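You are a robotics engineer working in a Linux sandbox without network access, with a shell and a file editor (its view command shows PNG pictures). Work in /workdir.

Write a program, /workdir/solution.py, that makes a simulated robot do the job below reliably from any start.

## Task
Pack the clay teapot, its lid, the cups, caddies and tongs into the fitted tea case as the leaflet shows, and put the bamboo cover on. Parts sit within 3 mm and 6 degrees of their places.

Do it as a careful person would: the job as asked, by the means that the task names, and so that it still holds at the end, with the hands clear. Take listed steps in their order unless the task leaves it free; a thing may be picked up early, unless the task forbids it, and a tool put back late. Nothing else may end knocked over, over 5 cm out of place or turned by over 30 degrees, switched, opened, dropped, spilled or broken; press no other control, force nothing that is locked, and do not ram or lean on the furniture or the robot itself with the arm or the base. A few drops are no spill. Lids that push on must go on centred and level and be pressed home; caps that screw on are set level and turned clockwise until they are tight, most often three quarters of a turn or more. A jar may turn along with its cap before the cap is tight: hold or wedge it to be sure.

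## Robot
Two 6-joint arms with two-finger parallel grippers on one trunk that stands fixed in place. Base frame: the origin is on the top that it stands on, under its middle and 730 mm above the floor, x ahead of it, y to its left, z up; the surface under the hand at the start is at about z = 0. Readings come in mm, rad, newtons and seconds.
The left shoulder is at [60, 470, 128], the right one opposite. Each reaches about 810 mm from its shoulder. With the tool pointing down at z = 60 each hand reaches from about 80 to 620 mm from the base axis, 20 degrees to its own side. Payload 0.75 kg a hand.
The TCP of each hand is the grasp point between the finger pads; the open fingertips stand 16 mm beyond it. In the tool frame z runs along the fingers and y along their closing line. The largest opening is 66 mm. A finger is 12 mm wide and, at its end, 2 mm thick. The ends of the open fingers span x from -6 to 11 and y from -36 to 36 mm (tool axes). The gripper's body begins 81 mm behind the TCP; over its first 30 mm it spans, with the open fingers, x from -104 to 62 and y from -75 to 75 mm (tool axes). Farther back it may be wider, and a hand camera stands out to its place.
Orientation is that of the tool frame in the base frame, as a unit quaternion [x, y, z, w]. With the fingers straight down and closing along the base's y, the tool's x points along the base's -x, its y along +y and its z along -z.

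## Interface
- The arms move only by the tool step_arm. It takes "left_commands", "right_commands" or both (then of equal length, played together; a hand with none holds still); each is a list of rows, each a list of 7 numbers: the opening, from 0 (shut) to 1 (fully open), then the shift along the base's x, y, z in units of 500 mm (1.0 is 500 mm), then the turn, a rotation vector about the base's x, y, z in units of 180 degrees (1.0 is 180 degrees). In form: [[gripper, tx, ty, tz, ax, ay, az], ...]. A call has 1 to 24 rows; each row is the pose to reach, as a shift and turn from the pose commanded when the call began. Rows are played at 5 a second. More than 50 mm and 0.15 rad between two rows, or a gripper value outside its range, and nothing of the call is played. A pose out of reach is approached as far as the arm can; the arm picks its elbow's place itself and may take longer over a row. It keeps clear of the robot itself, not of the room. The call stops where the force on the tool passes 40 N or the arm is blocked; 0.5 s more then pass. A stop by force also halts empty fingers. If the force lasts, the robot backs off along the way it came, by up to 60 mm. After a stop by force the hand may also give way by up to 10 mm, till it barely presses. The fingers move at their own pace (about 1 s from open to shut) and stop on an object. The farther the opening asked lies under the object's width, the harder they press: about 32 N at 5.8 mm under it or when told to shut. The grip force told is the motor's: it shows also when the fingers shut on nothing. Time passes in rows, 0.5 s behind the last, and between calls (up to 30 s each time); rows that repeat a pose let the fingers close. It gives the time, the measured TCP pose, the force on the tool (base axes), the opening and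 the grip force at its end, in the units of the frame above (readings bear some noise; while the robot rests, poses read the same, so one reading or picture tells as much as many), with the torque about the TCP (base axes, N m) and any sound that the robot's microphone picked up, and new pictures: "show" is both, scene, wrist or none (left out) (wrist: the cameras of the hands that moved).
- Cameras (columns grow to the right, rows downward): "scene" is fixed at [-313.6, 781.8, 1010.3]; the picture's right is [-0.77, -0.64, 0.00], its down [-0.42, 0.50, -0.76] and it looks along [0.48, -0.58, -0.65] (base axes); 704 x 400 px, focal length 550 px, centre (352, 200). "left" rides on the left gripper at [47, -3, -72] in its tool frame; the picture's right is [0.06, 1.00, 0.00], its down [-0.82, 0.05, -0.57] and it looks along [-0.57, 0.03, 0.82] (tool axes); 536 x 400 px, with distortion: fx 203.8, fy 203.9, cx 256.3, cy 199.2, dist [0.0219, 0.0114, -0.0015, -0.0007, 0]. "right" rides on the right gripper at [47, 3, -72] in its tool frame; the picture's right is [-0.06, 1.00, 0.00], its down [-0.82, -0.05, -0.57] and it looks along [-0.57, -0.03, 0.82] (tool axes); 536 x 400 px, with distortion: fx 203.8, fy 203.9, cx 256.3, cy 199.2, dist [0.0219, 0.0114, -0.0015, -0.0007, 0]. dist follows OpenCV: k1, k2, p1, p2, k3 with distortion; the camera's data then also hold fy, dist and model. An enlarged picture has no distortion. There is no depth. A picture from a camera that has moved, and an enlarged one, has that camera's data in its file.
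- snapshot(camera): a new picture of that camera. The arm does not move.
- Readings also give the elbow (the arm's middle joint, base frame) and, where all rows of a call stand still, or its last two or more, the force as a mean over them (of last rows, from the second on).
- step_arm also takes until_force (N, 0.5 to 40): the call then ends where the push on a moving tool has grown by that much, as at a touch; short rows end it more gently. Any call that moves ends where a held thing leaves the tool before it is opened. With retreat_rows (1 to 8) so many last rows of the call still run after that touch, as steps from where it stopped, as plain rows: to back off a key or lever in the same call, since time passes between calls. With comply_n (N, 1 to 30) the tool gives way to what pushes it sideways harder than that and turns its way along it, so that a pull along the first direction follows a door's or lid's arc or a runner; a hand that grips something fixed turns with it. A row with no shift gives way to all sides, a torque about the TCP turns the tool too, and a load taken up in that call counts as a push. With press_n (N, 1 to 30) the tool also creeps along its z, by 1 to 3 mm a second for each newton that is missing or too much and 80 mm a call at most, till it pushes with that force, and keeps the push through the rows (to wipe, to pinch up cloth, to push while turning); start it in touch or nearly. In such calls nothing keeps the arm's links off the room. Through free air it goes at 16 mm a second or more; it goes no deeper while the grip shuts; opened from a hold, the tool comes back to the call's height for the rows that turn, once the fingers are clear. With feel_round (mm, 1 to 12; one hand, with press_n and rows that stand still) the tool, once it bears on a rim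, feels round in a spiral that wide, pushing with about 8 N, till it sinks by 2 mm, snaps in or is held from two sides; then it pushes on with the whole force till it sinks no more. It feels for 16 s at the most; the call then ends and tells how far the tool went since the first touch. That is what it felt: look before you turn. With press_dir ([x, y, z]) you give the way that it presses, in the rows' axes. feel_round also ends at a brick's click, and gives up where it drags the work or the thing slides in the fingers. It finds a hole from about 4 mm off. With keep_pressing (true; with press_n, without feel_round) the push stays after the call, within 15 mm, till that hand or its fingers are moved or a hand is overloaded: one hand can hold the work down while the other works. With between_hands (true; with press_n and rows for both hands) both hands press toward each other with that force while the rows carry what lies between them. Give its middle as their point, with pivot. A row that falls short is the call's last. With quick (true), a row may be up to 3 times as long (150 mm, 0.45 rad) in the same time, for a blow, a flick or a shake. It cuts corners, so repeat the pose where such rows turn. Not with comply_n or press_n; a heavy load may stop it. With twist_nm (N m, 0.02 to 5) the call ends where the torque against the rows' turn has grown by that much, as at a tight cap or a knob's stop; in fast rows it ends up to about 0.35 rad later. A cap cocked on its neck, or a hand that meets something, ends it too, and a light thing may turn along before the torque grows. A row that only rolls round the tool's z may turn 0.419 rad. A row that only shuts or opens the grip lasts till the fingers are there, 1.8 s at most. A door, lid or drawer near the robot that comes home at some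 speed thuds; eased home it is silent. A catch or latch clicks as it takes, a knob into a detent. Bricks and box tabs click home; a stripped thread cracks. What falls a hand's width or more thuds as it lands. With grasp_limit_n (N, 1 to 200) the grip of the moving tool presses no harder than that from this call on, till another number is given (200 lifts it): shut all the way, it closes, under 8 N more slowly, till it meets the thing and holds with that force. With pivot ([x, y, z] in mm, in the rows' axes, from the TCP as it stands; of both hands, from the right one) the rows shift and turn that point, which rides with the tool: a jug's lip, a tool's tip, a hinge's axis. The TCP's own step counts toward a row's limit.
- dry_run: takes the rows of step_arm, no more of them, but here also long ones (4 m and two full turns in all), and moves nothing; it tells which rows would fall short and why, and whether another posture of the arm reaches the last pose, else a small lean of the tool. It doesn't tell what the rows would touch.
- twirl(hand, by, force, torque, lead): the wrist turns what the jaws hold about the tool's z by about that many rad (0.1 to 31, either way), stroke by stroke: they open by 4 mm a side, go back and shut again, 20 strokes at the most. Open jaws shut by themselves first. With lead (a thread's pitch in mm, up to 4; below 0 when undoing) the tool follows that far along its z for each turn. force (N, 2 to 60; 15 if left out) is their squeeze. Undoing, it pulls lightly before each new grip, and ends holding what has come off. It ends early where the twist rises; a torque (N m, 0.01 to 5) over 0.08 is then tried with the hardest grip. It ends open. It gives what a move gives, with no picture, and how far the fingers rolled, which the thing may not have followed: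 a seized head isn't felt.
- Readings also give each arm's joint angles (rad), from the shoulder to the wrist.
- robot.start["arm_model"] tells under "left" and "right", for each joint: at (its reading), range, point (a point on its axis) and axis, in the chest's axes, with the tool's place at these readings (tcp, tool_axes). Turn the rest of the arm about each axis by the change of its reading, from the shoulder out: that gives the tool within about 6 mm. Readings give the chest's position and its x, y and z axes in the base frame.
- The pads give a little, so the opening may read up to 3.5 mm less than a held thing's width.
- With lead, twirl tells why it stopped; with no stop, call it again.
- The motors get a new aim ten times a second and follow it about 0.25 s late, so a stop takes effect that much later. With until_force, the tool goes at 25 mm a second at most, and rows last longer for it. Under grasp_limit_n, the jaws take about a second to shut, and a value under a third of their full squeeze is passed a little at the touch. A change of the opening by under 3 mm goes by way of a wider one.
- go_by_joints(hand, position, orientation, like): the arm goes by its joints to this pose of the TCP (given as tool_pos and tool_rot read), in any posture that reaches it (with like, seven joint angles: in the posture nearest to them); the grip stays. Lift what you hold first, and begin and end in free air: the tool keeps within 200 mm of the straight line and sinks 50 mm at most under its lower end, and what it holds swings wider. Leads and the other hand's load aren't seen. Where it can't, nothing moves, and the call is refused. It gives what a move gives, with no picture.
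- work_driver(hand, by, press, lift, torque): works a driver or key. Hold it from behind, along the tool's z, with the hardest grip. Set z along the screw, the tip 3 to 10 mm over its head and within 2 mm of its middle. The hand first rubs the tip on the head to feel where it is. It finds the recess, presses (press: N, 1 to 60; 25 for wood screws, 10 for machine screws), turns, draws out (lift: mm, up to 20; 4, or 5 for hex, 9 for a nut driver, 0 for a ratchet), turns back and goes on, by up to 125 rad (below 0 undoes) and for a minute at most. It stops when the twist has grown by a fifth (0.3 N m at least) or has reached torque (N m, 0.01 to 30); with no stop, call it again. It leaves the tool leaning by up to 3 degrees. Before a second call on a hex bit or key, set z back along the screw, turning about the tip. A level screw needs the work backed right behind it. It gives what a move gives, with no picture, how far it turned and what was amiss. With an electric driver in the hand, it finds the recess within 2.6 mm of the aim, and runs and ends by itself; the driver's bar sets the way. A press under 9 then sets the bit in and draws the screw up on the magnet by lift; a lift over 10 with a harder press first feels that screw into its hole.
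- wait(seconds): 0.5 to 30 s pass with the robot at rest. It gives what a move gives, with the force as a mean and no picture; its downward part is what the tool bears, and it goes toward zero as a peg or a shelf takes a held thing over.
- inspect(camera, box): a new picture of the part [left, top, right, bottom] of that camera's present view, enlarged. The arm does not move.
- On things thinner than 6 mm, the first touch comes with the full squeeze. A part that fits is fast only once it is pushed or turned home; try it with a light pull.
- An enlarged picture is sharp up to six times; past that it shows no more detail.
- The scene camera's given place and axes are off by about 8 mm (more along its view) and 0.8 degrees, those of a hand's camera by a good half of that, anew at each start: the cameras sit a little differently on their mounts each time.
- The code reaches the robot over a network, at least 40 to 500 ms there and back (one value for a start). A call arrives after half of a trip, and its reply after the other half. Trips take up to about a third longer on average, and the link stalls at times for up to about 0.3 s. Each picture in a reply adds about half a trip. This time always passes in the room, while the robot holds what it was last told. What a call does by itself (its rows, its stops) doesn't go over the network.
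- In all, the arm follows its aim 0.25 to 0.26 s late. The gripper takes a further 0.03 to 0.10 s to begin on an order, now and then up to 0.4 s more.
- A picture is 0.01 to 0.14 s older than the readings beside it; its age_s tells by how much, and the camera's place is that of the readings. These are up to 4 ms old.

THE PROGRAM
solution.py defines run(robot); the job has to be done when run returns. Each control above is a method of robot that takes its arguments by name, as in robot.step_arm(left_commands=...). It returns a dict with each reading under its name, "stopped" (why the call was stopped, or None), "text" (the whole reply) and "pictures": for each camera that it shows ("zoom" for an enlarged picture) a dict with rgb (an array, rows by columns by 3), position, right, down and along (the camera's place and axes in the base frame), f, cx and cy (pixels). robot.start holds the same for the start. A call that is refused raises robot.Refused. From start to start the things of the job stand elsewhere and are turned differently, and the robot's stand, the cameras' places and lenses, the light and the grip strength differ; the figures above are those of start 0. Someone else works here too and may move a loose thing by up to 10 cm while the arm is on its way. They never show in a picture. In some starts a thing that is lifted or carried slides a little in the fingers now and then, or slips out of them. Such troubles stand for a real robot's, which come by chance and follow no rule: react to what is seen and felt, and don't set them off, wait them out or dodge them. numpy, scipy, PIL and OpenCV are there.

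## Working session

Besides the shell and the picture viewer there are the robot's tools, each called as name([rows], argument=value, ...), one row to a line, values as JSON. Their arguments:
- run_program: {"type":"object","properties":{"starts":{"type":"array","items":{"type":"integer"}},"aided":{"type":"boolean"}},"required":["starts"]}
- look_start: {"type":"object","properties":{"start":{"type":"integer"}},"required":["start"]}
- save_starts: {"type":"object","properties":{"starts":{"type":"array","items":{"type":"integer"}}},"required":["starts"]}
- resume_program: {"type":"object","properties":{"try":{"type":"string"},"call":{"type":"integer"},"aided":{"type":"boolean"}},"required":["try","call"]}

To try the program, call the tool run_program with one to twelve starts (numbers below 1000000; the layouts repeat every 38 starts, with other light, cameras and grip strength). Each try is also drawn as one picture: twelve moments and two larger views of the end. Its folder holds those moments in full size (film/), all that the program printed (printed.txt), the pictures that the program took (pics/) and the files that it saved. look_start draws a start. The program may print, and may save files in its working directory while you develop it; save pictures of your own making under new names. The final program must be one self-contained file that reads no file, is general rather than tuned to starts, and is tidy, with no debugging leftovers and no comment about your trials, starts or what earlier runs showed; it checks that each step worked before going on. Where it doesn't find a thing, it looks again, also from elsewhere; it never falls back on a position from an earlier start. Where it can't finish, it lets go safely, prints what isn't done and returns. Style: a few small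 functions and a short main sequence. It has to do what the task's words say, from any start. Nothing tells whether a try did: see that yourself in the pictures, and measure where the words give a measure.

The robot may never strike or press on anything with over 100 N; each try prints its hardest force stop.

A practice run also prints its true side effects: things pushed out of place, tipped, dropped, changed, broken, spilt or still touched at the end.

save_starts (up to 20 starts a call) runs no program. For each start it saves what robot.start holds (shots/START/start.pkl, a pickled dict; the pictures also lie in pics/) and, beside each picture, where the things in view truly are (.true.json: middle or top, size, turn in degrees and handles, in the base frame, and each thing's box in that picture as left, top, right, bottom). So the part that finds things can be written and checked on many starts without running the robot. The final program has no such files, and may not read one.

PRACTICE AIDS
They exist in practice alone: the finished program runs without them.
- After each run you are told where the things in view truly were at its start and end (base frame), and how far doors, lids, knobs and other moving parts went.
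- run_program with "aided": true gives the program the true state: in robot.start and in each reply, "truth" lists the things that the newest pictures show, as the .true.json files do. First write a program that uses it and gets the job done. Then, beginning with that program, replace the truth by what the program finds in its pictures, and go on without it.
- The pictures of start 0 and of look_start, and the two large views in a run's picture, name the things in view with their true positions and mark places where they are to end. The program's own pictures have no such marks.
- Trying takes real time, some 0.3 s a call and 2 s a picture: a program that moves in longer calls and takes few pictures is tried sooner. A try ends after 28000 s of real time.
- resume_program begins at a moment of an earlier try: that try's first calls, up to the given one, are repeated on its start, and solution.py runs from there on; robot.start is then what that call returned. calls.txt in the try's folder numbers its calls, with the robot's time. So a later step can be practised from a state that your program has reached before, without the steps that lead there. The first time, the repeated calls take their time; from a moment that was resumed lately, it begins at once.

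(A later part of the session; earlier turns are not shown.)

```bash
cd /workdir && cat src/a_model.py
```

```text
"""Packs the tea set into its fitted case and puts the bamboo cover on.

The hand cameras find each thing by fitting its outline to the pictures. Views
of the case calibrate both arms. Every part is measured again in the fingers,
steered over its place by sight, lowered until it rests, and checked afterwards.
Lengths are in mm, angles in rad, and poses are 4 x 4 matrices.
"""
from contextlib import suppress
from dataclasses import dataclass
from functools import lru_cache
from itertools import compress, islice, product

import cv2
import numpy as np
from numpy import pi
from numpy.linalg import inv, norm
from scipy.optimize import least_squares
from scipy.spatial import ConvexHull
from scipy.spatial.transform import Rotation

DEG = pi / 180
UP = np.array([0.0, 0.0, 1.0])


class Trouble(Exception):
    """A step did not work out."""


# ---------------------------------------------------------------- geometry

def pose(x=0, y=0, z=0, rx=0, ry=0, rz=0):
    matrix = np.eye(4)
    matrix[:3, :3] = cv2.Rodrigues(np.array([rx, ry, rz], float))[0]
    matrix[:3, 3] = x, y, z
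    return matrix


def coords(matrix):
    return np.r_[matrix[:3, 3], Rotation.from_matrix(matrix[:3, :3]).as_rotvec()]


def apply(matrix, points):
    return points @ matrix[:3, :3].T + matrix[:3, 3]


def unit(vectors):
    return vectors / np.maximum(norm(vectors, axis=-1, keepdims=True), 1e-9)


def apart(a, b):
    """Distance and angle between two poses."""
    step = coords(inv(a) @ b)
    return norm(step[:3]), norm(step[3:])


def level(matrix):
    """The nearest pose that stands upright on the table."""
    return pose(*matrix[:2, 3], rz=np.arctan2(matrix[1, 0], matrix[0, 0]))


def ring(radius, z, x=0, y=0, count=40, start=0, end=None):
    angles = np.linspace(start, 2 * pi if end is None else end, count, end is not None)
    return np.c_[x + radius * np.cos(angles), y + radius * np.sin(angles), np.full(count, z)]


def rounded(half_x, half_y, radius, z, x=0, y=0):
    corners = enumerate([(1, 1), (-1, 1), (-1, -1), (1, -1)])
    return np.vstack([ring(radius, z, x + i * (half_x - radius), y + j * (half_y - radius),
                           4, k * pi / 2, (k + 1) * pi / 2) for k, (i, j) in corners])


def box(xs, ys, zs):
    return np.array(list(product(xs, ys, zs)), float)


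def lathe(*profile, count=40):
    return np.vstack([ring(radius, z, count=count) for radius, z in profile])


def block(half_x, half_y, radius, bottom, top, bevel=0):
    levels = [(0, bottom), (0, top - bevel), (bevel, top)]
    return np.vstack([rounded(half_x - cut, half_y - cut, radius - cut, z) for cut, z in levels])


def tube(radius, *path):
    """Convex pieces of a tube along (x, z) points."""
    centres = np.array([(x, 0, z) for x, z in path], float)
    circle = ring(radius, 0, count=12)
    rings = [centre + circle[:, :1] * np.cross([0, 1, 0], along) + circle * [0, 1, 0]
             for centre, along in zip(centres, unit(np.gradient(centres, axis=0)))]
    return [np.r_[a, b] for a, b in zip(rings, rings[1:])]


class Shape:
    """Convex solids, the loops round hollows and prints in their faces, and points along all edges."""

    def __init__(self, solids, loops=(), step=3):
        self.planes, edges = [], []
        for corners in solids:
            hull = ConvexHull(corners)
            faces = hull.equations[:, :3]
            self.planes.append(np.unique(hull.equations.round(4), axis=0))
            edges += [(*corners[np.delete(hull.simplices[i], k)], faces[i], faces[j], faces[j])
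                      for (i, k), j in np.ndenumerate(hull.neighbors)
                      if (faces[i, 2], i) > (faces[j, 2], j) and faces[i] @ faces[j] < 0.9999]
        for loop in loops:
            before = np.roll(loop, 1, 0)
            face = unit(np.cross(before, loop).sum(0))
            edges += [(a, b, face, unit(np.cross(face, b - a)), face) for a, b in zip(before, loop)]
        samples = []
        for a, b, *faces in edges:
            count = round(norm(b - a) / step + 0.25)
            samples += [(a + (b - a) * (i + 0.5) / count, unit(b - a), *faces) for i in range(count)]
        self.points, self.along, *self.faces = np.array(samples).transpose(1, 0, 2)
        self.size = np.ptp(self.points, axis=0)
        self.middle = self.points.min(0) + self.size / 2

    def gap(self, points):
        """How far points lie outside the shape, at least."""
        return np.min([(points @ p[:, :3].T + p[:, 3]).max(1) for p in self.planes], axis=0)

    def hides(self, points, eye, margin):
        hidden = np.zeros(len(points), bool)
        close = norm(np.cross(unit(points - eye), self.middle - eye), axis=1) < norm(self.size) / 2 + 2
        for planes in self.planes if close.any() else ():
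            near, far = (p @ planes[:, :3].T + planes[:, 3] - margin for p in (points[close], eye))
            cut = near / (near - far + 1e-9)
            hidden[close] |= np.where(far < near, cut, 0).max(1, initial=0) < np.where(far > near, cut, 1).min(1, initial=1)
        return hidden

    def outline(self, eye):
        """The edge points that show from the eye, and their directions away from the surface."""
        sight = unit(eye - self.points)
        first, second, _ = self.faces
        one, two, beyond = ((sight * face).sum(1) for face in self.faces)
        creases = (np.minimum(one, beyond) > 0.12) & ((first * second).sum(1) < 0.4)
        shown = np.flatnonzero((one * beyond < 0) | creases)
        shown = shown[~self.hides(self.points[shown], eye, -0.15)]
        outward = unit((np.sign(one) * (one * second.T - two * first.T)).T)
        return self.points[shown], self.along[shown], outward[shown]


# ---------------------------------------------------------------- the things

# A material's colours lie along a line in the plane of log(red / green), log(blue / green).
FOAM = (0.75, -0.08), (1.15, -0.25), 0.13
CLAY = (0.29, -0.15), (0.62, -0.38), 0.09
BAMBOO = (0.18, -0.4), (0.27, -0.8), 0.11
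WALNUT = (0.42, -0.96), (0.62, -0.6), 0.2
YELLOW = (0.13, -0.25), (0.29, -1.8), 0.12
BLUE = (-0.2, 0.2), (-0.55, 0.2), 0.14
CELADON = (-0.1, -0.14), (-0.25, -0.34), 0.06
PAPER = (0.02, -0.07), (0.07, -0.14), 0.08
CLOTH = (-0.17, 0.0), (-0.27, -0.04), 0.09


@dataclass(eq=False)
class Kind:
    """A shape with its main colour, how often it repeats in a turn, any second colour,
    and the share of its outline that the pictures must bear out for a find to be sure."""
    name: str
    shape: Shape
    colour: tuple = ()
    symmetry: int = 1
    trim: tuple = ()
    sure: float = 0.5


TONG = np.r_[box([-41], [2.95, 5.95], [0, 18]), box([65], [7, 10], [0, 18])]
TONGS = Kind("tongs", Shape([TONG, TONG * [1, -1, 1], np.r_[
    box([-65], [-5, 5], [0, 18]), box([-41], [-5.95, 5.95], [0, 18])]]), BAMBOO)
TEAPOT = Kind("teapot", Shape([
    lathe((27.5, 0), (28.9, 2), (28.9, 48.5), (25.4, 59), (24.4, 60)),
    *tube(4.15, (-28, 10), (-40, 10), (-45.7, 12.3), (-48, 18), (-48, 38.3), (-45.7, 44), (-40, 46.3), (-27, 46.3)),
    *tube(4.8, (27, 29.8), (40, 37.5), (48, 54.3))], [ring(20.85, 60)]), CLAY)
LID = Kind("lid", Shape([lathe((24, 7.7), (24.5, 8.3), (24.5, 8.9), (23.5, 9.9), (10, 13.5)),
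                         lathe((6.2, 13.5), (7.05, 25.3), (6.3, 26), count=16), lathe((19.5, 0), (19.5, 7.7))]), CLAY, 24)
CUP = Kind("cup", Shape([lathe((15, 0), (27.25, 36.5), (27.15, 37.3), (26.45, 38))], [ring(24.7, 38)]), CELADON, 24)
LEAF = np.c_[[18.8] * 12, [0, -2.1, -2.3, -5.8, -9.8, -6.6, -2, 2, 7, 11.1, 6.5, 2.7],
             [40.5, 35, 28.7, 31.2, 32.4, 26, 24.3, 24.3, 26.3, 35, 33.5, 30.2]]
SQUARE = Kind("square caddy", Shape([block(18.85, 18.85, 2.9, 0, 62, 1.3)],
                                    [apply(pose(rz=k * pi / 2), LEAF) for k in range(4)]), BLUE, 4)
HEXAGON = Kind("six-sided caddy", Shape([lathe((21.95, 0), (21.9, 61.9), count=6)]), YELLOW, 6)
# The size of the leaf on each side of a caddy, and whether it is lighter or darker than the tin.
PRINTS = {SQUARE: (1, 1), HEXAGON: (0.52, -1)}
COVER = Kind("cover", Shape([block(132, 62, 7.4, 0, 92, 2.3), block(44, 7.5, 3, 92, 111, 2)]), BAMBOO, 2, WALNUT, 0.75)
CASE = Kind("case", Shape([block(125.75, 55.75, 5.3, 10, 24)], [
    np.r_[ring(30.1, 24, -60, 17, 48, -169 * DEG, 169 * DEG), box([-116], [22.7, 11.3], [24])],
    ring(20.75, 24, 25, 17), rounded(20.1, 20.1, 2, 24, 94, 27), ring(23.25, 24, 94, -27, 6),
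    np.r_[box([-91.1], [-30.9, -43.1], [24]), box([41.1], [-48.2, -25.8], [24])]]), FOAM)
LEAFLET = Kind("leaflet", Shape([np.r_[box([-210, 210], [-96, -93], [0]), box([-210, 210], [45, 48], [265])]], step=8),
               PAPER, sure=0.4)

# The ways in which each kind can rest, as a tilt and a spin about its own axis (degrees).
UPRIGHT = [(0, 0)]
LYING = {TONGS: [(90, 90)], TEAPOT: [(90, 60), (90, 120), (90, 240), (90, 300)], LID: [(137.5, 0)], CUP: [(72, 0), (180, 0)],
         SQUARE: [(90, 0)], HEXAGON: [(90, 30)], COVER: [(90, 90)]}

PADS = pose(3.5, 0, 12.5)
FINGER = [np.r_[box(inner_x, [inner_y], [z]), box(outer_x, [outer_y], [z])]
          for z, inner_x, inner_y, outer_x, outer_y in [
              (16, (-1, 10.5), 0, (-1, 10.5), 2), (-15, (-8.7, 17.4), 2, (-5, 14), 20),
              (-35, (-15, 23), 4, (-10, 18), 33), (-70, (-24, 26), 6, (-24, 26), 42)]]


@lru_cache(None)
def fingers(opening):
    return Shape([(np.r_[a, b] + [0, opening / 2, 0]) * [1, side, 1]
                  for a, b in zip(FINGER, FINGER[1:]) for side in (1, -1)], step=8)


@dataclass(eq=False)
class Thing:
    """A thing in the room, how well the pictures bear it out, and the tool poses tried on it."""
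    kind: Kind
    pose: np.ndarray
    support: float = 0.0
    lost: bool = False
    tried: tuple = ()

    @property
    def middle(self):
        return apply(self.pose, self.kind.shape.middle)

    @property
    def stands(self):
        """Whether it is upright on the table."""
        return self.pose[2, 2] > 0.995 and self.pose[2, 3] < 6

    @property
    def points(self):
        return apply(self.pose, self.kind.shape.points[::4])

    @property
    def grip(self):
        return TIPPED[self.kind] if self.pose[2, 2] < 0.15 and self.kind in TIPPED else GRIPS[self.kind]

    @property
    def bottom(self):
        points = self.kind.shape.points
        return apply(self.pose, points)[:, 2].min() - points[:, 2].min()

    def grounded(self):
        """The same thing, lowered or raised until it touches the table."""
        return Thing(self.kind, pose(z=-self.bottom) @ self.pose)


@dataclass
class Grip:
    """Where the pads take a kind, how wide it is there, at which turns, how hard (N),
    how far the hand may lean so that its camera still sees a side, and how high over its place it arrives."""
    point: tuple
    width: float
    turns: range
    force: float
    leans: range = range(-40, 41, 10)
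    rise: float = 50

    def grasp(self, turn, lean, cant=0):
        """The tool's pose in the thing's frame."""
        return pose(rz=turn * DEG) @ pose(*self.point, ry=pi + lean * DEG) @ pose(rx=cant * DEG) @ inv(PADS)


GRIPS = {
    TONGS: Grip((-22, 0, 14.5), 15, range(0, 360, 180), 10),
    TEAPOT: Grip((0, 0, 42), 58, range(0, 360, 180), 25),
    LID: Grip((0, 0, 19.5), 13.5, range(0, 360, 15), 20),
    CUP: Grip((0, 0, 34), 54.5, range(0, 360, 15), 15),
    SQUARE: Grip((0, 0, 47), 37.7, range(0, 360, 90), 25, leans=range(-40, 0, 10)),
    HEXAGON: Grip((0, 0, 47), 38, range(0, 360, 60), 25, leans=range(-40, 0, 10)),
    COVER: Grip((0, 0, 99), 14.2, range(0, 360, 180), 200, rise=100),
}
# The grips that serve only to right a thing which has tipped over.
TIPPED = {
    TEAPOT: Grip((0, 0, 36), 58, range(45, 360, 90), 200, leans=range(0)),
    LID: Grip((0, 0, 8.5), 49, range(0, 360, 15), 15, leans=range(0)),
    CUP: Grip((0, 0, 24), 50, range(0, 360, 15), 15, leans=range(0)),
}

# In the leaflet's order: each part, its place in the case's frame, and how deep it sinks in there.
PACKING = [
    (TONGS, pose(-25, -37, 16), 8),
    (TEAPOT, pose(-60, 17, 10), 14),
    (LID, pose(-60, 17, 63), 8),
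    *[(CUP, pose(25, 17, z), 14) for z in (10, 22, 34, 46)],
    (SQUARE, pose(94, 27, 10), 14),
    (HEXAGON, pose(94, -27, 10), 14),
    (COVER, pose(0, 0, 10), 14),
]
```

```bash
cd /workdir && cat src/b_vision.py
```

```text
# ---------------------------------------------------------------- seeing

# How far a thing may lie from where it is expected, along and about the room's axes.
UNCALIBRATED = 30, 30, 30, 6 * DEG, 6 * DEG, 12 * DEG
ON_TABLE = 15, 15, 1.5, DEG / 2, DEG / 2, 10 * DEG
ANYHOW = 20, 20, 20, 15 * DEG, 15 * DEG, 15 * DEG
NEARBY = 3, 3, 1.5, DEG / 2, DEG / 2, DEG
IN_HAND = 2, 2, 1.5, 1.2 * DEG, 1.2 * DEG, 3 * DEG
LOOSE = 6, 6, 5, 8 * DEG, 8 * DEG, 8 * DEG


def sample(image, pixels):
    pixels = pixels.astype(np.float32)
    return cv2.remap(image, pixels[..., 0], pixels[..., 1], cv2.INTER_LINEAR) if pixels.size else pixels[..., 0]


class View:
    """An undistorted picture of a hand camera, with the joint readings it was taken at."""

    def __init__(self, arm, picture):
        self.arm, self.joints = arm, arm.joints
        self.lens = np.array([[picture["f"], 0, picture["cx"] - 0.25],
                              [0, picture["fy"], picture["cy"] - 0.25], [0, 0, 1]])
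        rgba = np.dstack([picture["rgb"], np.ones(picture["rgb"].shape[:2])]).astype(np.float32)
        rgba = cv2.undistort(rgba, self.lens, np.array(picture["dist"]))
        red, green, blue, valid = cv2.split(cv2.GaussianBlur(rgba, (0, 0), 0.6))
        self.tones = np.dstack([(red + green + blue) / 3, 2 * (red - green), 2 * (blue - green)])
        self.chroma = np.log((np.dstack([red, blue]) + 4) / (green[..., None] + 4))
        rays = self.rays(np.mgrid[2:valid.shape[1]:4, 2:valid.shape[0]:4].T)
        hidden = fingers(round(arm.opening)).hides(
            apply(arm.mount, 200 * rays.reshape(-1, 3)), arm.mount[:3, 3], 1)
        hidden = cv2.resize(np.float32(hidden.reshape(rays.shape[:2])), valid.shape[::-1])
        self.clear = cv2.erode(np.float32(valid - hidden > 0.6), np.ones((5, 5)), borderValue=0)

    @property
    def camera(self):
        return self.arm.true_pose(self.joints) @ self.arm.mount

    def rays(self, pixels):
        return np.insert(pixels, 2, 1, axis=-1) @ inv(self.lens).T

    def project(self, points):
        """Pixels of points that are given in the camera's frame."""
        scaled = points[..., :2] / np.maximum(points[..., 2:], 0.01)
        return (scaled * self.lens.diagonal()[:2] + self.lens[:2, 2]).clip(-1e4, 1e4)

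    def likeness(self, colour):
        """From 0 to 1, how well each pixel suits a material."""
        start, end, width = (np.float32(value) for value in colour)
        offset, line = self.chroma - self.arm.tint - start, end - start
        miss = offset - (offset @ line / (line @ line)).clip(0, 1)[..., None] * line
        return np.float32(1 / (1 + ((miss ** 2).sum(-1) / width ** 2) ** 2))

    @lru_cache(8)
    def layers(self, kind):
        """The picture's tones, and how well each pixel suits a kind of thing."""
        return np.dstack([self.tones, np.maximum(self.likeness(kind.colour), self.likeness(kind.trim or kind.colour))])

    def outline(self, shape, where):
        """Edge points of a shape, their pixels and the outward normals there."""
        local = inv(self.camera) @ where
        points, along, outward = shape.outline(inv(local)[:3, 3])
        pixels, ahead, beside = (self.project(apply(local, points + 0.1 * d)) for d in (0, along, outward))
        normals = unit(ahead - pixels)[:, ::-1] * [1, -1]
        return points, pixels, normals * np.sign(((beside - pixels) * normals).sum(1))[:, None]

    def shows(self, points, others=()):
        """Which points of the room are in the picture and not behind the fingers or other things."""
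        camera = self.camera
        shown = sample(self.clear, self.project(apply(inv(camera), points))[None])[0] > 0.9
        for other in others:
            back = inv(other.pose)
            shown[shown] = ~other.kind.shape.hides(apply(back, points[shown]), (back @ camera)[:3, 3], 1)
        return shown


def find_edges(view, layers, pixels, normals, reach):
    """How far along each normal the likeliest edge lies, and how well it suits the thing."""
    steps = np.arange(-reach - 2, reach + 2.01, 0.5)
    lines = pixels[:, None] + steps[:, None] * normals[:, None]
    sideways = normals[:, None, ::-1] * [1, -1]
    profile = sum(sample(layers, lines + k * sideways) for k in (-1.5, 0, 1.5)) / 3
    strength = norm(profile[:, 5:-1, :3] - profile[:, 1:-5, :3], axis=-1)
    inside, outside = profile[:, 1:-7, 3], profile[:, 7:-1, 3]
    before, here, after = strength[:, :-2], strength[:, 1:-1], strength[:, 2:]
    offsets = steps[4:-4] + ((after - before) / np.maximum(4 * (2 * here - before - after), 1e-6)).clip(-0.5, 0.5)
    merit = (here >= before) * (here > after) * (here > 4) * np.sqrt(here) * (0.2 + inside)
    if reach > 3:
        merit *= 1.3 - outside
    best = np.arange(len(pixels)), (merit * np.exp(-0.5 * (offsets / reach) ** 2)).argmax(1)
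    return offsets[best], (merit[best] > 0) * np.minimum(0.3 + inside[best], 1) * np.minimum(here[best] / 10, 1)


def fit(view, kind, guess, slack, reach, others=()):
    """Fits a thing's edges to the picture, starting up to reach (mm) off.

    Slack tells how far it may plausibly lie from the guess.
    The result's support is the share of its outline that the picture bears out.
    """
    layers = view.layers(kind)
    to_camera, where, axes = inv(view.camera), guess, np.kron(np.eye(2), guess[:3, :3])
    stiffness = axes.T / np.square(slack) @ axes
    scale = view.lens[0, 0] / max(apply(to_camera @ guess, kind.shape.middle)[2], 80)
    for span in np.geomspace(max(reach * scale, 3), 1.5, 7):
        points, pixels, normals = view.outline(kind.shape, where)
        shown = view.shows(apply(where, points), others)
        if shown.sum() < 12:
            return Thing(kind, guess)
        points, pixels, normals = points[shown], pixels[shown], normals[shown]
        offsets, trust = find_edges(view, layers, pixels, normals, span)
        edges = pixels + offsets[:, None] * normals
        for _ in range(4):
            misses, *nudged = (((edges - view.project(apply(to_camera @ where, points + d))) * normals).sum(1)
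                               for d in (0, *np.eye(3) / 100))
            slopes = 100 * (misses - nudged).T
            slopes = np.c_[slopes, np.cross(points, slopes)]
            weighted = slopes.T * trust / (max(span / 4, 0.4) ** 2 + misses ** 2) / 8
            where = where @ pose(*np.linalg.solve(weighted @ slopes + stiffness,
                                                  weighted @ misses - stiffness @ coords(inv(guess) @ where)))
    hits = trust @ (abs(misses) < max(0.8, 0.6 * scale))
    return Thing(kind, where, hits / max(shown.sum(), min(len(shown) / 4, 60)))


def measure(view, thing, slack, others=()):
    """The fit of a thing about where it is expected, unless it has clearly slid or swung in the fingers."""
    starts = [(thing.pose, slack), *((pose(z=-slip) @ thing.pose, LOOSE) for slip in (0, 8, 16) if slack is IN_HAND)]
    fits = [fit(view, thing.kind, *start, reach, others) for start in starts for reach in (2, 5, 10)]
    return max(fits, key=lambda seen: seen.support - min(norm(coords(inv(thing.pose) @ seen.pose) / slack) / 40, 0.14))


def uprightness(view, caddy):
    """How much better the leaves on a caddy's sides match the right way up than upside down."""
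    size, shade = PRINTS[caddy.kind]
    leaf = cv2.fillPoly(np.zeros((49, 53), np.float32), [np.int32(2 * LEAF[:, 1:] + [26.5, -37.5])], shade)
    z, y = np.mgrid[-20:20.1:0.5, -16:16.1:0.5] * size
    patch, total = np.dstack([np.full_like(y, 18.9), y, z + 31]), 0
    for yaw in range(90, 450, 360 // caddy.kind.symmetry):
        side = inv(view.camera) @ caddy.pose @ pose(rz=yaw * DEG)
        if unit(inv(side)[:3, 3] - patch.mean((0, 1)))[0] > 0.15:
            seen = sample(view.tones[..., 0], view.project(apply(side, patch)))
            right, wrong = (cv2.matchTemplate(image, cv2.blur(leaf, (3, 3)), cv2.TM_CCOEFF_NORMED).max()
                            for image in (seen, cv2.flip(seen, -1)))
            total += right ** 2 - wrong ** 2
    return total


def slide(view, signs, shape, guess):
    """Slides an outline over the picture to where it best bounds the colour marked in signs."""
    _, pixels, normals = view.outline(shape, guess)
    camera, middle = view.camera, apply(guess, shape.middle)
    centre = apply(inv(camera), middle)
    step = np.clip(shape.size.max() * view.lens[0, 0] / centre[2] / 50, 1.5, 6)
    shifts = np.mgrid[-12:13, -12:13].reshape(2, -1).T * step
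    some = slice(None, None, len(pixels) // 120 + 1)
    inner, outer = (sample(signs, (pixels + k * step * normals)[some] + shifts[:, None]) for k in (-0.8, 0.8))
    scores = ((inner - outer) * (inner * outer != 0)).mean(1)
    ray = camera[:3, :3] @ view.rays(view.project(centre) + shifts[scores.argmax()])
    found = camera[:3, 3] + ray * (middle[2] - camera[2, 3]) / min(ray[2], -0.01)
    return scores.max(), pose(*found - middle) @ guess


def postures(kind, tilts):
    """A kind's turns: for each pair of a tilt and a spin about its own axis (degrees), all headings."""
    angles = [(yaw, tilt, spin) for tilt, spin in tilts
              for yaw in (range(0, 360, 15) if tilt else np.arange(0, 360 / kind.symmetry, 7.5))]
    return [pose(0, 0, 0, *turn) for turn in Rotation.from_euler("ZYZ", angles, degrees=True).as_rotvec()]


def recognise(view, kind, spot, slack, others=(), floor=0, tilts=UPRIGHT):
    """The best fit of a kind of thing that rests about a spot, on a floor of this height."""
    guesses = [pose(z=floor) @ Thing(kind, pose(*spot) @ turn @ pose(*-kind.shape.middle)).grounded().pose
               for turn in postures(kind, tilts)]
    signs = (2 * view.likeness(kind.colour) - 1) * view.clear
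    best = sorted((slide(view, signs, kind.shape, guess) for guess in guesses), key=lambda pair: -pair[0])
    return max((fit(view, kind, where, slack, 3 + kind.shape.size.max() / 25, others) for _, where in best[:min(4 * len(tilts), 12)]),
               key=lambda thing: thing.support)


TABLE = np.mgrid[-80:800:4, -540:540:4].transpose(1, 2, 0).astype(float)


def spots(views, kind, height, known=()):
    """The places at this height where the views agree on a patch of the kind's colour, the best first."""
    plane = np.insert(TABLE, 2, height, axis=-1)
    total, weights = np.zeros(TABLE.shape[:2]), 1e-6
    for view in views:
        local = apply(inv(view.camera), plane)
        shown = view.shows(plane[::2, ::2].reshape(-1, 3), known).reshape(len(plane) // 2, -1)
        weight = np.kron(shown, np.ones((2, 2))) / (local ** 2).sum(-1)
        total, weights = total + weight * sample(view.likeness(kind.colour), view.project(local)), weights + weight
    blur = kind.shape.size[:2].mean() / 14
    patches = (cv2.GaussianBlur(total / weights, (0, 0), blur)
               - 0.7 * cv2.GaussianBlur(total / weights, (0, 0), 2 * blur))
    peaks = (patches == cv2.dilate(patches, np.ones((11, 11)))) & (patches > 0.01)
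    return plane[peaks][np.argsort(-patches[peaks])]


def best_views(views, thing, known):
    """The three views that show a thing most fully and closely, the best last, with their worth."""
    worth = {view: view.shows(thing.points, known).mean() ** 3
             * (thing.kind.shape.size.min() / norm(view.camera[:3, 3] - thing.middle)) ** 2 for view in views}
    return {view: worth[view] for view in sorted(views, key=worth.get)[-3:]}


def confirm(views, thing, slack, known):
    """Refines a thing in its best views, and gives it their mean support."""
    best, kind = best_views(views, thing, known), thing.kind
    reach = 4 + kind.shape.size.max() / 40
    for view in best:
        refined = fit(view, kind, thing.pose, np.divide(slack, 4), reach, known)
        thing = refined if refined.support > 0.4 else thing
    votes = sum(worth * fit(view, kind, thing.pose, NEARBY, reach, known).support for view, worth in best.items())
    return Thing(kind, thing.pose, votes / (sum(best.values()) + 0.0006))


def candidates(views, kind, known, count=6, slack=ON_TABLE, floor=0, tilts=UPRIGHT):
    """Fits of a kind of thing at so many of its likeliest spots."""
    for spot in spots(views, kind, floor + kind.shape.middle[2], known)[:count]:
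        for view in best_views(views, Thing(kind, pose(*spot - kind.shape.middle)), known):
            thing = recognise(view, kind, spot, slack, known, floor, tilts)
            if norm(thing.middle - spot) < kind.shape.size.max():
                yield confirm(views, thing, slack, known)


def search(views, kind, known, hints=(), fallen=False):
    """The likeliest thing of a kind, apart from the known things. Hints are poses that it may well have.

    One that may have fallen is also sought lying, on the case, and leaning on something.
    """
    found = [Thing(kind, pose()), *candidates(views, kind, known),
             *(confirm(views, Thing(kind, hint), ON_TABLE, known) for hint in hints)]
    if fallen:
        for floor, tilts in (0, LYING[kind]), (24, UPRIGHT), (24, LYING[kind]):
            found += candidates(views, kind, known, 3, ON_TABLE, floor, tilts)
        for tilts in ((20, 0), (20, 90), *UPRIGHT), tuple(product((45, 80, 120), range(0, 360 // kind.symmetry, 45))):
            found += [Thing(kind, thing.pose, thing.support - 0.1) for thing in candidates(views, kind, known, 2, ANYHOW, 12, tilts)]
    return max(found, key=lambda thing: thing.support + 0.05 * thing.stands * min(clearance(thing.points, known) + 3, 0))
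```

```bash
cd /workdir && cat src/c_arm.py
```

```text
# ---------------------------------------------------------------- the arms

UPPER_ARM, FOREARM, HAND, REACH = (59.55, 0, 300), 300, 199.8, 590
LIMITS = np.array([[-3.05, -1.81, 0.04, -3.05, 0.2, -3.05], [3.05, 1.22, 3.1, 3.05, 2.19, 3.05]])
STANDOFF, LIFT = 65, 40
WAYPOINTS = np.mgrid[120:500:60, -360:361:60].reshape(2, -1).T
GRIPPER = Kind("gripper", Shape([*(box([x, x + 83], [y, y + 50], [-111, -81]) for x in (-104, -21) for y in (-75, -25, 25)),
                                 box([25, 75], [-25, 25], [-81, -55]), box([-50, 50], [-50, 50], [-245, -111])], step=14))
STAND = Thing(Kind("stand", Shape([
    lathe((50, 0), (50, 36), count=16), np.r_[ring(38, 36, count=8), ring(32, 110, -25, count=8)],
    np.r_[ring(22, 110, -25, count=8), ring(22, 450, -140, count=8)],
    *(lathe((radius, 0), (radius, top), count=16) + [60, y, 0]
      for radius, top in ((110, 18), (62, 150)) for y in (470, -470))], step=30)), pose())


class Arm:
    """One arm. Its poses are true ones: the readings, corrected by the calibrated joint offsets."""

    def __init__(self, robot, side):
        self.robot, self.side, self.sign = robot, side, 1 if side == "left" else -1
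        self.shoulder = np.array([60, 470 * self.sign, 128])
        self.offsets, self.tint, self.grip = np.zeros(6), np.zeros(2, np.float32), 1.0
        # How far a joint's command has to lead it, falling and rising, against friction and weight.
        self.lead = np.array([[-2.5, -42, -15, -2, -5, -3], [2, -4, 0, 2, 3, 2]]) / 1000
        self.rising = np.ones(6, int)
        self.load, self.hold, self.width = None, None, 0
        self.read(robot.start)
        picture = robot.start["pictures"][side]
        axes = Rotation.from_matrix(np.c_[picture["right"], picture["down"], picture["along"]])
        self.mount = self.given_mount = inv(self.tool) @ pose(*picture["position"], *axes.as_rotvec())
        self.command = self.tool
        self.home = pose(250, 470 * self.sign, 280, ry=pi)

    def forward(self, q):
        return (pose(*self.shoulder, rz=q[0]) @ pose(ry=q[1]) @ pose(*UPPER_ARM, ry=q[2])
                @ pose(z=FOREARM, rz=q[3]) @ pose(ry=q[4]) @ pose(z=HAND, rz=q[5]))

    def inverse(self, tool):
        wrist = tool[:3, 3] - HAND * tool[:3, 2] - self.shoulder
        span, upper, crank = norm(wrist), norm(UPPER_ARM), np.arctan2(UPPER_ARM[0], UPPER_ARM[2])
        bend = np.arccos(np.clip((span ** 2 - upper ** 2 - FOREARM ** 2) / (2 * upper * FOREARM), -1, 1))
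        lift = np.arccos(wrist[2] / span) - np.arctan2(FOREARM * np.sin(bend), upper + FOREARM * np.cos(bend))
        swing = np.arctan2(wrist[1], wrist[0])
        rest = pose(ry=-lift - bend) @ pose(rz=-swing) @ tool
        return np.array([swing, lift - crank, bend + crank, np.arctan2(rest[1, 2], rest[0, 2]),
                         np.arccos(rest[2, 2].clip(-1, 1)), np.arctan2(rest[2, 1], -rest[2, 0])])

    def true_pose(self, joints):
        return self.forward(joints + self.offsets)

    @property
    def tool(self):
        return self.true_pose(self.joints)

    def strain(self, tool):
        """A cost that grows as the arm straightens, and is infinite out of its range."""
        joints = self.inverse(tool)
        slack = (joints - self.offsets - LIMITS) * [[1], [-1]]
        return max(1.3 - joints[2], 0) ** 2 if joints[2] > 0.62 and slack.min() > 0.06 else np.inf

    def drawn_in(self, tool):
        """The pose, drawn toward the shoulder if the arm would be nearly straight or its wrist bent too far there."""
        wrist = tool[:3, 3] - HAND * tool[:3, 2] - self.shoulder
        excess = norm(wrist[:2]) - np.sqrt(max(REACH ** 2 - wrist[2] ** 2, 0))
        joints = self.inverse(pose(*-max(excess, 0) * unit(wrist[:2])) @ tool)
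        joints[4] = min(joints[4], LIMITS[1, 4] + self.offsets[4] - 0.065)
        return self.forward(joints)

    def read(self, reply):
        turn = Rotation.from_quat(reply[self.side + "_tool_rot"]).as_rotvec()
        self.joints = self.inverse(pose(*reply[self.side + "_tool_pos"], *turn))
        self.opening = reply[self.side + "_grip_width"]
        self.posture = reply[self.side + "_joint angles"]
        if self.load:
            self.load.pose = self.tool @ self.hold

    def call(self, control, **arguments):
        try:
            return getattr(self.robot, control)(**arguments)
        except self.robot.Refused as refusal:
            raise Trouble(f"a move was refused ({refusal})") from refusal

    def anchor(self):
        """Sets the commanded pose outright, as all rows count from it."""
        self.read(self.call("go_by_joints", hand=self.side, position=self.command[:3, 3].tolist(), like=self.posture,
                            orientation=Rotation.from_matrix(self.command[:3, :3]).as_quat().tolist()))

    def rows(self, commands):
        rows, last = [], 0
        for aim in commands:
            turn = coords(aim @ inv(self.command))[3:] / pi
            last = turn if norm(turn - last) < 1 else turn - 2 * unit(turn)
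            rows.append([self.grip, *(aim - self.command)[:3, 3] / 500, *last])
        return {self.side + "_commands": rows}

    def allows(self, path):
        """Whether the arm can go through these poses without meeting the robot itself."""
        some = path[::-(len(path) // 24 + 1)][::-1]
        commands = [self.forward(self.inverse(tool) - self.offsets + self.lead[1]) for tool in some]
        return "meet" not in self.call("dry_run", **self.rows(commands))["text"]

    def play(self, commands, **options):
        for first in range(0, len(commands), 20):
            batch = commands[first:first + 20]
            reply = self.call("step_arm", **self.rows(batch), **options)
            self.read(reply)
            self.command = self.forward(self.joints) if reply["stopped"] else batch[-1]
            if self.load and ("left the tool" in str(reply["stopped"]) or not -6 < self.opening - self.width < 3):
                self.load.lost, self.load = True, None
                raise Trouble("the fingers do not hold it")
            if reply["stopped"]:
                raise Trouble(reply["stopped"])

    def follow(self, path, learn=True):
        """Moves through true poses, leading each joint by what it lags; in free air, learns that lag."""
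        commands, last = [self.command], self.joints
        for tool in path:
            joints = self.inverse(tool) - self.offsets
            self.rising = np.where(abs(joints - last) > 0.0006, joints > last, self.rising)
            aim, last = joints + np.choose(self.rising, self.lead), joints
            step = coords(inv(commands[-1]) @ self.forward(aim))
            count = int(max(norm(step[:3]) / 48, norm(step[3:]) / 0.145)) + 1
            commands += [commands[-1] @ pose(*step * (k + 1) / count) for k in range(count)]
        self.play(commands[1:])
        if learn:
            self.lead[self.rising, range(6)] += 0.4 * (last - self.joints).clip(-0.01, 0.01)

    def glide(self, goal, pace=20, learn=True):
        """Moves in a straight line, by pace (mm) a row."""
        start = self.tool
        step = coords(inv(start) @ goal)
        count = int(norm(step[:3]) / pace) + 1
        self.follow([start @ pose(*step * share) for share in np.linspace(0, 1, count + 1).clip(0.1 / count)], learn)

    def set_fingers(self, opening, **options):
        self.grip = min(opening / 66, 1)
        self.play([self.command] * 2, **options)

    def look(self):
        return View(self, self.call("snapshot", camera=self.side)["pictures"][self.side])


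def calibrate(arms, sightings):
    """Finds joint offsets and camera mounts from views, each with the case's pose in its camera's frame.

    Gives the case's pose in the room, and how badly each sighting fits.
    """
    if not sightings:
        raise Trouble("the case cannot be found")
    first = sightings[0][0].camera @ sightings[0][1]
    spread = np.r_[([0.06] * 6 + [6] * 3 + [0.008] * 3) * 2, 100, 100, 1]

    def adopt(values):
        values = values * spread
        for arm, own in zip(arms, values[:24].reshape(2, 12)):
            arm.offsets, arm.mount = own[:6], arm.given_mount @ pose(*own[6:])
        return pose(*first[:2, 3] + values[24:26], rz=np.arctan2(first[1, 0], first[0, 0]) + values[26])

    def misses(case):
        return np.array([coords(inv(case) @ view.camera @ local) / norm(local[:3, 3]) * 230
                         for view, local in sightings]) / [0.4, 0.4, 0.6, 0.003, 0.003, 0.002]

    best = least_squares(lambda values: np.r_[misses(adopt(values)).ravel(), values], np.zeros(27),
                         loss="soft_l1", f_scale=3)
    case = adopt(best.x)
    return case, norm(misses(case), axis=1)


# ---------------------------------------------------------------- planning

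def clearance(points, things):
    least = 25
    for thing in things:
        shape, local = thing.kind.shape, apply(inv(thing.pose), points)
        near = local[(abs(local - shape.middle) < shape.size / 2 + max(least, 0)).all(1)]
        if len(near):
            least = min(least, shape.gap(near).min())
    return least


def holds(holder, place):
    """Whether a place is upright in or over a hollow of this thing."""
    x, y, _ = apply(inv(holder.pose), place[:3, 3])
    return place[2, 2] > 0.9 and (abs(x) < 126 and abs(y) < 56 if holder.kind is CASE else np.hypot(x, y) < 8)


def hand_points(opening):
    return np.r_[GRIPPER.shape.points, fingers(round(min(opening, 66))).points]


def sweep(arm, start, end):
    """Poses along a straight way on which the hand turns about the vertical, as its wrist allows."""
    a, b = arm.inverse(start), arm.inverse(end)
    rough = (b - a) @ [1, 0, 0, 0, 0, -1]
    heading = np.arctan2(end[1, 1], end[0, 1]) - np.arctan2(start[1, 1], start[0, 1])
    turn = rough + (heading - rough + pi) % (2 * pi) - pi
    shift, lean = (end - start)[:3, 3], coords(inv(start) @ pose(rz=-turn) @ end)[3:]
    count = int(max(norm(shift) / 32, (abs(turn) + norm(lean)) / 0.13)) + 1
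    return [arm.drawn_in(pose(*start[:3, 3] + share * shift, rz=share * turn) @ pose(*-start[:3, 3]) @ start
                         @ pose(0, 0, 0, *share * lean)) for share in np.linspace(0, 1, count + 1)[1:]]


def smooth(arm, path):
    """Whether the arm can follow these poses within its range and without flipping its wrist."""
    jumps = np.diff([arm.inverse(tool) for tool in path], axis=0)
    return abs(jumps).max() < 0.6 and all(arm.strain(tool) < np.inf for tool in path[2:])


def hazard(corners, below):
    """The length of a way over the table; it counts fivefold where a load could fall on something."""
    line = np.vstack([np.linspace([*a, 15], [*b, 15], int(norm(b - a) / 5) + 5) for a, b in zip(corners, corners[1:])])
    over = [thing.kind.shape.gap(apply(inv(thing.pose), line)) < 35 for thing in below]
    return len(line) + 4 * np.any(over, axis=0).sum()


def route(arm, goal, obstacles):
    """A free way to the goal: up, across (by a detour where that is safer) and down."""
    start, points = arm.tool, hand_points(66)
    if arm.load:
        points = np.r_[points, apply(inv(start), arm.load.points)]
    hang = max(-(points @ end[2, :3]).min() for end in (start, goal))
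    margin = min(12, *(clearance(apply(end, points), obstacles) - 2 for end in (start, goal)))
    detours = sorted([[], *([via] for via in WAYPOINTS)],
                     key=lambda via: hazard([start[:2, 3], *via, goal[:2, 3]], obstacles if arm.load else ()))
    for detour, floor in product(detours, (85 if arm.load else 130, 140, 220)):
        high = [pose(z=max(floor + hang - end[2, 3], 0)) @ end for end in (start, goal)]
        stops = [start, high[0], *(pose(*via - end[:2, 3]) @ end for via in detour for end in high), high[1], goal]
        path = [tool for a, b in zip(stops, stops[1:]) if not np.allclose(a, b) for tool in sweep(arm, a, b)]
        free = (clearance(apply(tool, points), obstacles) > margin for tool in path[1:])
        if smooth(arm, [start, *path]) and all(free) and arm.allows(path):
            return path
    raise Trouble("there is no free way")


def effort(arm, tool, grip, rise, obstacles):
    """How awkward it is to take or leave a thing with this tool pose: infinite where it can't be done."""
    ends = pose(z=rise) @ tool @ pose(rz=0.1), tool @ pose(z=-STANDOFF, rz=-0.1)
    strain = max(arm.strain(stop) for stop in (tool, *ends))
    if strain == np.inf:
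        return strain
    hand = hand_points(grip.width + 24)
    points = np.vstack([apply(stop, hand) for stop in (tool, pose(z=rise) @ tool, tool @ pose(z=-STANDOFF))])
    room = min(clearance(points, obstacles), 4 * points[:, 2].min())
    return 4 * strain + 8 / room if room > 1.5 else np.inf


def stances(arms, thing, obstacles, rise, leans, cants=(0,)):
    """The effort of each possible way to have the fingers on a thing, by arm, turn, lean and cant."""
    near, costs = [other for other in obstacles if not holds(other, thing.pose)], {}
    for arm, turn, lean, cant in product(arms, thing.grip.turns, leans, cants):
        tool = thing.pose @ thing.grip.grasp(turn, lean, cant)
        cost = effort(arm, tool, thing.grip, rise, near) + abs(cant) / 8
        if cost < np.inf:
            costs[arm, turn, lean, cant] = cost + 2 * sum(apart(tool, old)[1] < 20 * DEG for old in thing.tried)
    return costs


def gets_to(arm, tool):
    """Whether the arm stays clear of the robot itself at this pose, with a little to spare."""
    closer = pose(*5 * unit(arm.shoulder - tool[:3, 3])[:2]) @ tool
    return arm.allows([*sweep(arm, arm.tool, pose(z=100) @ closer), closer])


def plan(arms, thing, target, obstacles):
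    """The easiest way to bring a thing to a target, if there is any: the arm, the grasp,
    and the turn about the target that the thing's symmetry allows."""
    grip, ways = thing.grip, {}
    puts = stances(arms, Thing(thing.kind, target), obstacles, grip.rise, grip.leans)
    for (arm, turn, lean, _), cost in stances(arms, thing, obstacles, LIFT, grip.leans).items():
        for spin in range(0, 360, 360 // thing.kind.symmetry):
            ways[arm, turn, lean, spin] = (cost + puts.get((arm, (turn + spin) % 360, lean, 0), np.inf) + ((lean + 8) / 30) ** 2
                                           + 0.05 * apart(thing.pose, target @ pose(rz=spin * DEG))[1])
    for arm, turn, lean, spin in sorted((way for way in ways if ways[way] < np.inf), key=ways.get):
        if gets_to(arm, thing.pose @ grip.grasp(turn, lean)):
            return arm, grip.grasp(turn, lean), pose(rz=spin * DEG)
    return None


def stopovers(arms, thing, obstacles):
    """Ways to put a thing on a free spot, as nearly upright as the hand allows: the arm, the grasp, the thing there."""
    grip, takes = thing.grip, stances(arms, thing, obstacles, LIFT, range(-150, 151, 15), range(-16, 17, 8))
    easiest = sorted(takes, key=lambda way: takes[way] + (way[2] / 35) ** 2)
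    easiest = islice((way for way in easiest if gets_to(way[0], thing.pose @ grip.grasp(*way[1:]))), 8)
    for steepest, (arm, turn, lean, cant) in product((60, 50, 35), easiest):
        grasp, tilt = grip.grasp(turn, lean, cant), np.clip(lean, -steepest, steepest) - lean
        lifted = arm.drawn_in(pose(z=85) @ thing.pose @ grasp)
        for spot, yaw in product(sorted(WAYPOINTS, key=lambda spot: norm(spot - thing.middle[:2])), range(0, 360, 30)):
            place = Thing(thing.kind, pose(*spot, rz=yaw * DEG) @ pose(ry=tilt * DEG) @ pose(rz=-turn * DEG)).grounded()
            tool = place.pose @ grip.grasp(turn, lean)
            if (clearance(place.points, obstacles) > 24 and effort(arm, tool, grip, LIFT, obstacles) < 3
                    and smooth(arm, sweep(arm, lifted, pose(z=85) @ tool))):
                yield arm, grasp, place


def viewpoint(arm, target, distance, lean=0, roll=0, swing=0):
    """A tool pose with the target clear in the camera's view; it leans toward the arm's shoulder."""
    x, y = np.subtract(target, arm.shoulder)[:2]
    return (pose(*target, rz=np.arctan2(y, x) + swing * DEG) @ pose(ry=pi - lean * DEG)
            @ pose(rz=roll * DEG) @ pose(0.14 * distance - 37, 0, -distance))
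```

```bash
cd /workdir && cat src/z_debug.py; cat dev/build.sh; cat dev/ed.py; cat dev/n.sh; ls runs | tail -30
```

```text
# ---------------------------------------------------------------- development only
import pickle, time, traceback
np.set_printoptions(precision=2, suppress=True, linewidth=250)
NAMES = {'bamboo tongs': TONGS, 'clay teapot': TEAPOT, 'clay lid': LID, 'celadon cup': CUP, 'square caddy': SQUARE,
         'six-sided caddy': HEXAGON, 'bamboo cover': COVER, 'fitted tea case': CASE, 'leaflet': LEAFLET}
CALLS, NOTES, LAST = [], [], {}


def note(*a):
    NOTES.append("%d " % len(CALLS) + " ".join("%.2f" % x if isinstance(x, (float, np.floating)) else str(x) for x in a))


def dev(a, b):
    c = coords(inv(a) @ b)
    return "(%.1f %.1f %.1f | %.1f %.1f %.1f)" % (*c[:3], *c[3:] / DEG)


def truth(kind):
    out = []
    for t in LAST.get('truth') or []:
        if NAMES.get(t['name']) is kind:
            out.append(Thing(kind, pose(*t['centre'][:2], t['foot_top_z'][0], rz=t['yaw'] * DEG), t.get('tilt', 0)))
            out[-1].centre = np.array(t['centre'], float)
    return out


def true_miss(thing, seat):
    try:
        t = min(truth(thing.kind), key=lambda t: apart(t.pose, thing.pose)[0])
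        c = apply(inv(truth(CASE)[0].pose @ seat), t.centre) - thing.kind.shape.middle
        return "TRUE(%.1f %.1f %.1f tilt %s)" % (*c, t.support)
    except Exception:
        return ""


def force(arm):
    return LAST[arm.side + "_ft_force"]


class Spy:
    def __init__(self, robot):
        self.r, self.start, self.Refused = robot, robot.start, robot.Refused
        LAST.update(robot.start)

    def __getattr__(self, name):
        def call(**kw):
            try:
                reply = getattr(self.r, name)(**kw)
            except self.Refused as e:
                CALLS.append((name, kw, str(e)))
                note("REFUSED", name, e)
                raise
            CALLS.append((name, kw, reply))
            LAST.update({k: v for k, v in reply.items() if k != 'truth' or reply.get('pictures')})
            if reply.get("stopped") or any(w in reply.get("text", "") for w in ("short", "sound", "thud", "clear")):
                note("REPLY", name, reply.get("stopped"), [l for l in reply["text"].split("\n") if not l.startswith(("left_", "right_", "chest", "time", "truth"))][:3])
            return reply
        return call


plain_run, FITS, STATE = run, [], {}


def wrap(owner, name, before=None, after=None):
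    plain = owner[name] if isinstance(owner, dict) else getattr(owner, name)

    def wrapped(*a, **k):
        if before:
            before(*a, **k)
        result = plain(*a, **k)
        if after:
            try:
                after(result, *a, **k)
            except Exception:
                note("debug failed", name, traceback.format_exc()[-200:])
        return result
    owner.update({name: wrapped}) if isinstance(owner, dict) else setattr(owner, name, wrapped)


def callers():
    return [f.name for f in traceback.extract_stack()[-14:-3] if f.name != "wrapped"]


def after_measure(result, view, thing, slack, others=()):
    by, p = callers(), STATE["p"]
    FITS.append(dict(i=getattr(view, 'i', 0), kind=thing.kind.name, guess=thing.pose, slack=slack, others=[(t.kind.name, t.pose) for t in others],
                     pose=result.pose, support=result.support, offsets=view.arm.offsets, mount=view.arm.mount, tint=view.arm.tint, by=by,
                     seat=STATE.get("seat"), case=p.case.pose))
    more = []
    if thing.kind is not CASE and ("insert" in by or "check" in by):
        more = "miss", dev(p.case.pose @ STATE["seat"], result.pose), true_miss(result, STATE["seat"])
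    note("CHECK" if "check" in by and more else " see", thing.kind.name, result.support, dev(thing.pose, result.pose), *more)


def after_search(result, views, kind, known, *a, **k):
    true = sorted((t for t in truth(kind) if all(o.kind is not kind or norm(o.middle - t.middle) > 15 for o in known)), key=lambda t: norm(t.middle - result.middle))
    note("FOUND", kind.name, result.support, result.middle.round(), "tilt", int(np.arccos(min(1, result.pose[2, 2])) / DEG), *(("TRUE", true[0].centre, true[0].support) if true else ()))
    if true and HELP and (norm(true[0].middle - result.middle) > 15 + 20 * (kind in (LEAFLET, COVER)) or result.support < 0.41):
        note("HELPED", kind.name, true[0].middle, "tilt", true[0].support)
        if true[0].support < 10:
            result.pose, result.support = true[0].pose, 1


HELP = False
G = globals()
wrap(Packer, "__init__", lambda p, r: STATE.update(p=p))
wrap(Packer, "insert", lambda p, arm, seat, *a: STATE.update(seat=seat))
wrap(Packer, "check", lambda p, view, thing, seat, *a: STATE.update(seat=seat))
wrap(Arm, "look", after=lambda view, arm: setattr(view, "i", len(CALLS)))
wrap(Arm, "glide", after=lambda r, arm, goal, *a, **k: note("  glide", callers()[-1], goal[2, 3], dev(goal, arm.tool), force(arm)))
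wrap(Arm, "set_fingers", after=lambda r, arm, opening, **k: opening or note("  shut", arm.opening))
wrap(Trouble, "__init__", lambda e, text: note("TROUBLE", text, callers()[-4:]))
def sabotage(p, arm, seat, depth):
    rng = STATE.setdefault("rng", np.random.default_rng(int(abs(arm.joints[0]) * 1e6)))
    if not DROP or arm.load in STATE.setdefault("dropped", []) or rng.random() > DROP:
        return
    STATE["dropped"].append(arm.load)
    goal = pose(z=GRIPS[arm.load.kind].rise) @ p.case.pose @ seat @ inv(arm.hold)
    path = route(arm, goal, p.others(arm.load))
    k = int(rng.integers(1, len(path)))
    load, arm.load = arm.load, None
    plain, n = arm.rows, [0]
    def rows(commands):
        r = plain(commands)
        for row in r[arm.side + "_commands"]:
            n[0] += 1
            if n[0] > k:
                row[0] = min(1, (GRIPS[load.kind].width + 8) / 66)
        return r
    arm.rows = rows
    note("SABOTAGE", load.kind.name, k, len(path))
    try:
        arm.follow(path[:k + 4], learn=False)
    finally:
        del arm.rows
        load.pose, load.lost = arm.tool @ arm.hold, True
    raise Trouble("sabotage")


DROP = 0
wrap(Packer, "insert", sabotage)
wrap(G, "uprightness", after=lambda r, *a: note("  upright", r))
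wrap(Packer, "set_down", lambda p, arm, place: note("SETDOWN", arm.side, place[:3, 3].round(), "tilt", np.arccos(place[2, 2].clip(-1, 1)) / DEG, "tool", np.arccos(-arm.tool[2, 2]) / DEG))
plain_pack = Packer.pack


def lenient_pack(p, kind, seat, depth):
    try:
        plain_pack(p, kind, seat, depth)
    except Trouble:
        print("GAVE UP", kind.name)
        if not DROP:
            raise
        p.things = [t for t in p.things if not t.lost]


Packer.pack = lenient_pack
wrap(G, "measure", after=after_measure)
wrap(G, "search", after=after_search)
wrap(G, "confirm", after=lambda r, views, thing, *a: "check" in callers() and note("SECOND", thing.kind.name, thing.support, "->", r.support, len(views), dev(thing.pose, r.pose)))
wrap(G, "calibrate", after=lambda r, arms, s: (NOTES and "misses" in NOTES[-1] and len(CALLS) > int(NOTES[-1].split()[0]) and NOTES.pop(), note("misses", r[1].round(1), coords(r[0])[[0, 1, 5]])))
wrap(G, "plan", after=lambda r, arms, thing, target, *a: (r or "stage" not in callers()) and note("PLAN", thing.kind.name, *(
    (r[0].side, "lean", np.arcsin(r[1][2, 0]) / DEG, r[0].inverse(thing.pose @ r[1]), r[0].inverse(target @ r[2] @ r[1])) if r else ())))


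def run(robot):
    t0, c0 = time.time(), time.process_time()
    try:
        plain_run(Spy(robot))
    except Exception:
        note("CRASH", traceback.format_exc())
        print(traceback.format_exc()[-400:])
    print(len(CALLS), "calls", round(time.time() - t0), "s", round(time.process_time() - c0), "cpu", sum("TROUBLE" in n for n in NOTES), "troubles")
    open("notes.txt", "w").write("\n".join(NOTES) + "\n")
    if not getattr(robot, "replay", False) is True:
        pickle.dump((robot.start, CALLS), open("log.pkl", "wb"))
    pickle.dump(FITS, open("fits.pkl", "wb"))
#!/bin/sh
cd /workdir && cat src/a_model.py src/b_vision.py src/c_arm.py src/d_job.py src/z_debug.py > solution.py && python3 -c "import solution"
A,B,C,D,Z=['/workdir/src/'+n for n in('a_model.py','b_vision.py','c_arm.py','d_job.py','z_debug.py')]
def sub(f,a,b):
    s=open(f).read();assert s.count(a)==1,(f,a,s.count(a));open(f,'w').write(s.replace(a,b))
def between(f,a,b,new):
    s=open(f).read();i=s.index(a);j=s.index(b,i+1) if b else len(s);open(f,'w').write(s[:i]+new+s[j:])
#!/bin/sh
awk -v a=$2 -v b=$3 '$1>=a && $1<=b' /workdir/runs/$1/notes.txt | cut -c1-${4:-150}
013_start45
013_start50
013_start55
013_start7
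013_start70
013_start87
013_start90
013_start92
013_start94
013_start97
014_start101
014_start102
014_start103
014_start104
014_start106
014_start107
014_start109
014_start110
015_start104
015_start107
015_start111
015_start112
015_start113
015_start114
015_start116
015_start117
015_start118
015_start119
015_start120
015_start122
```

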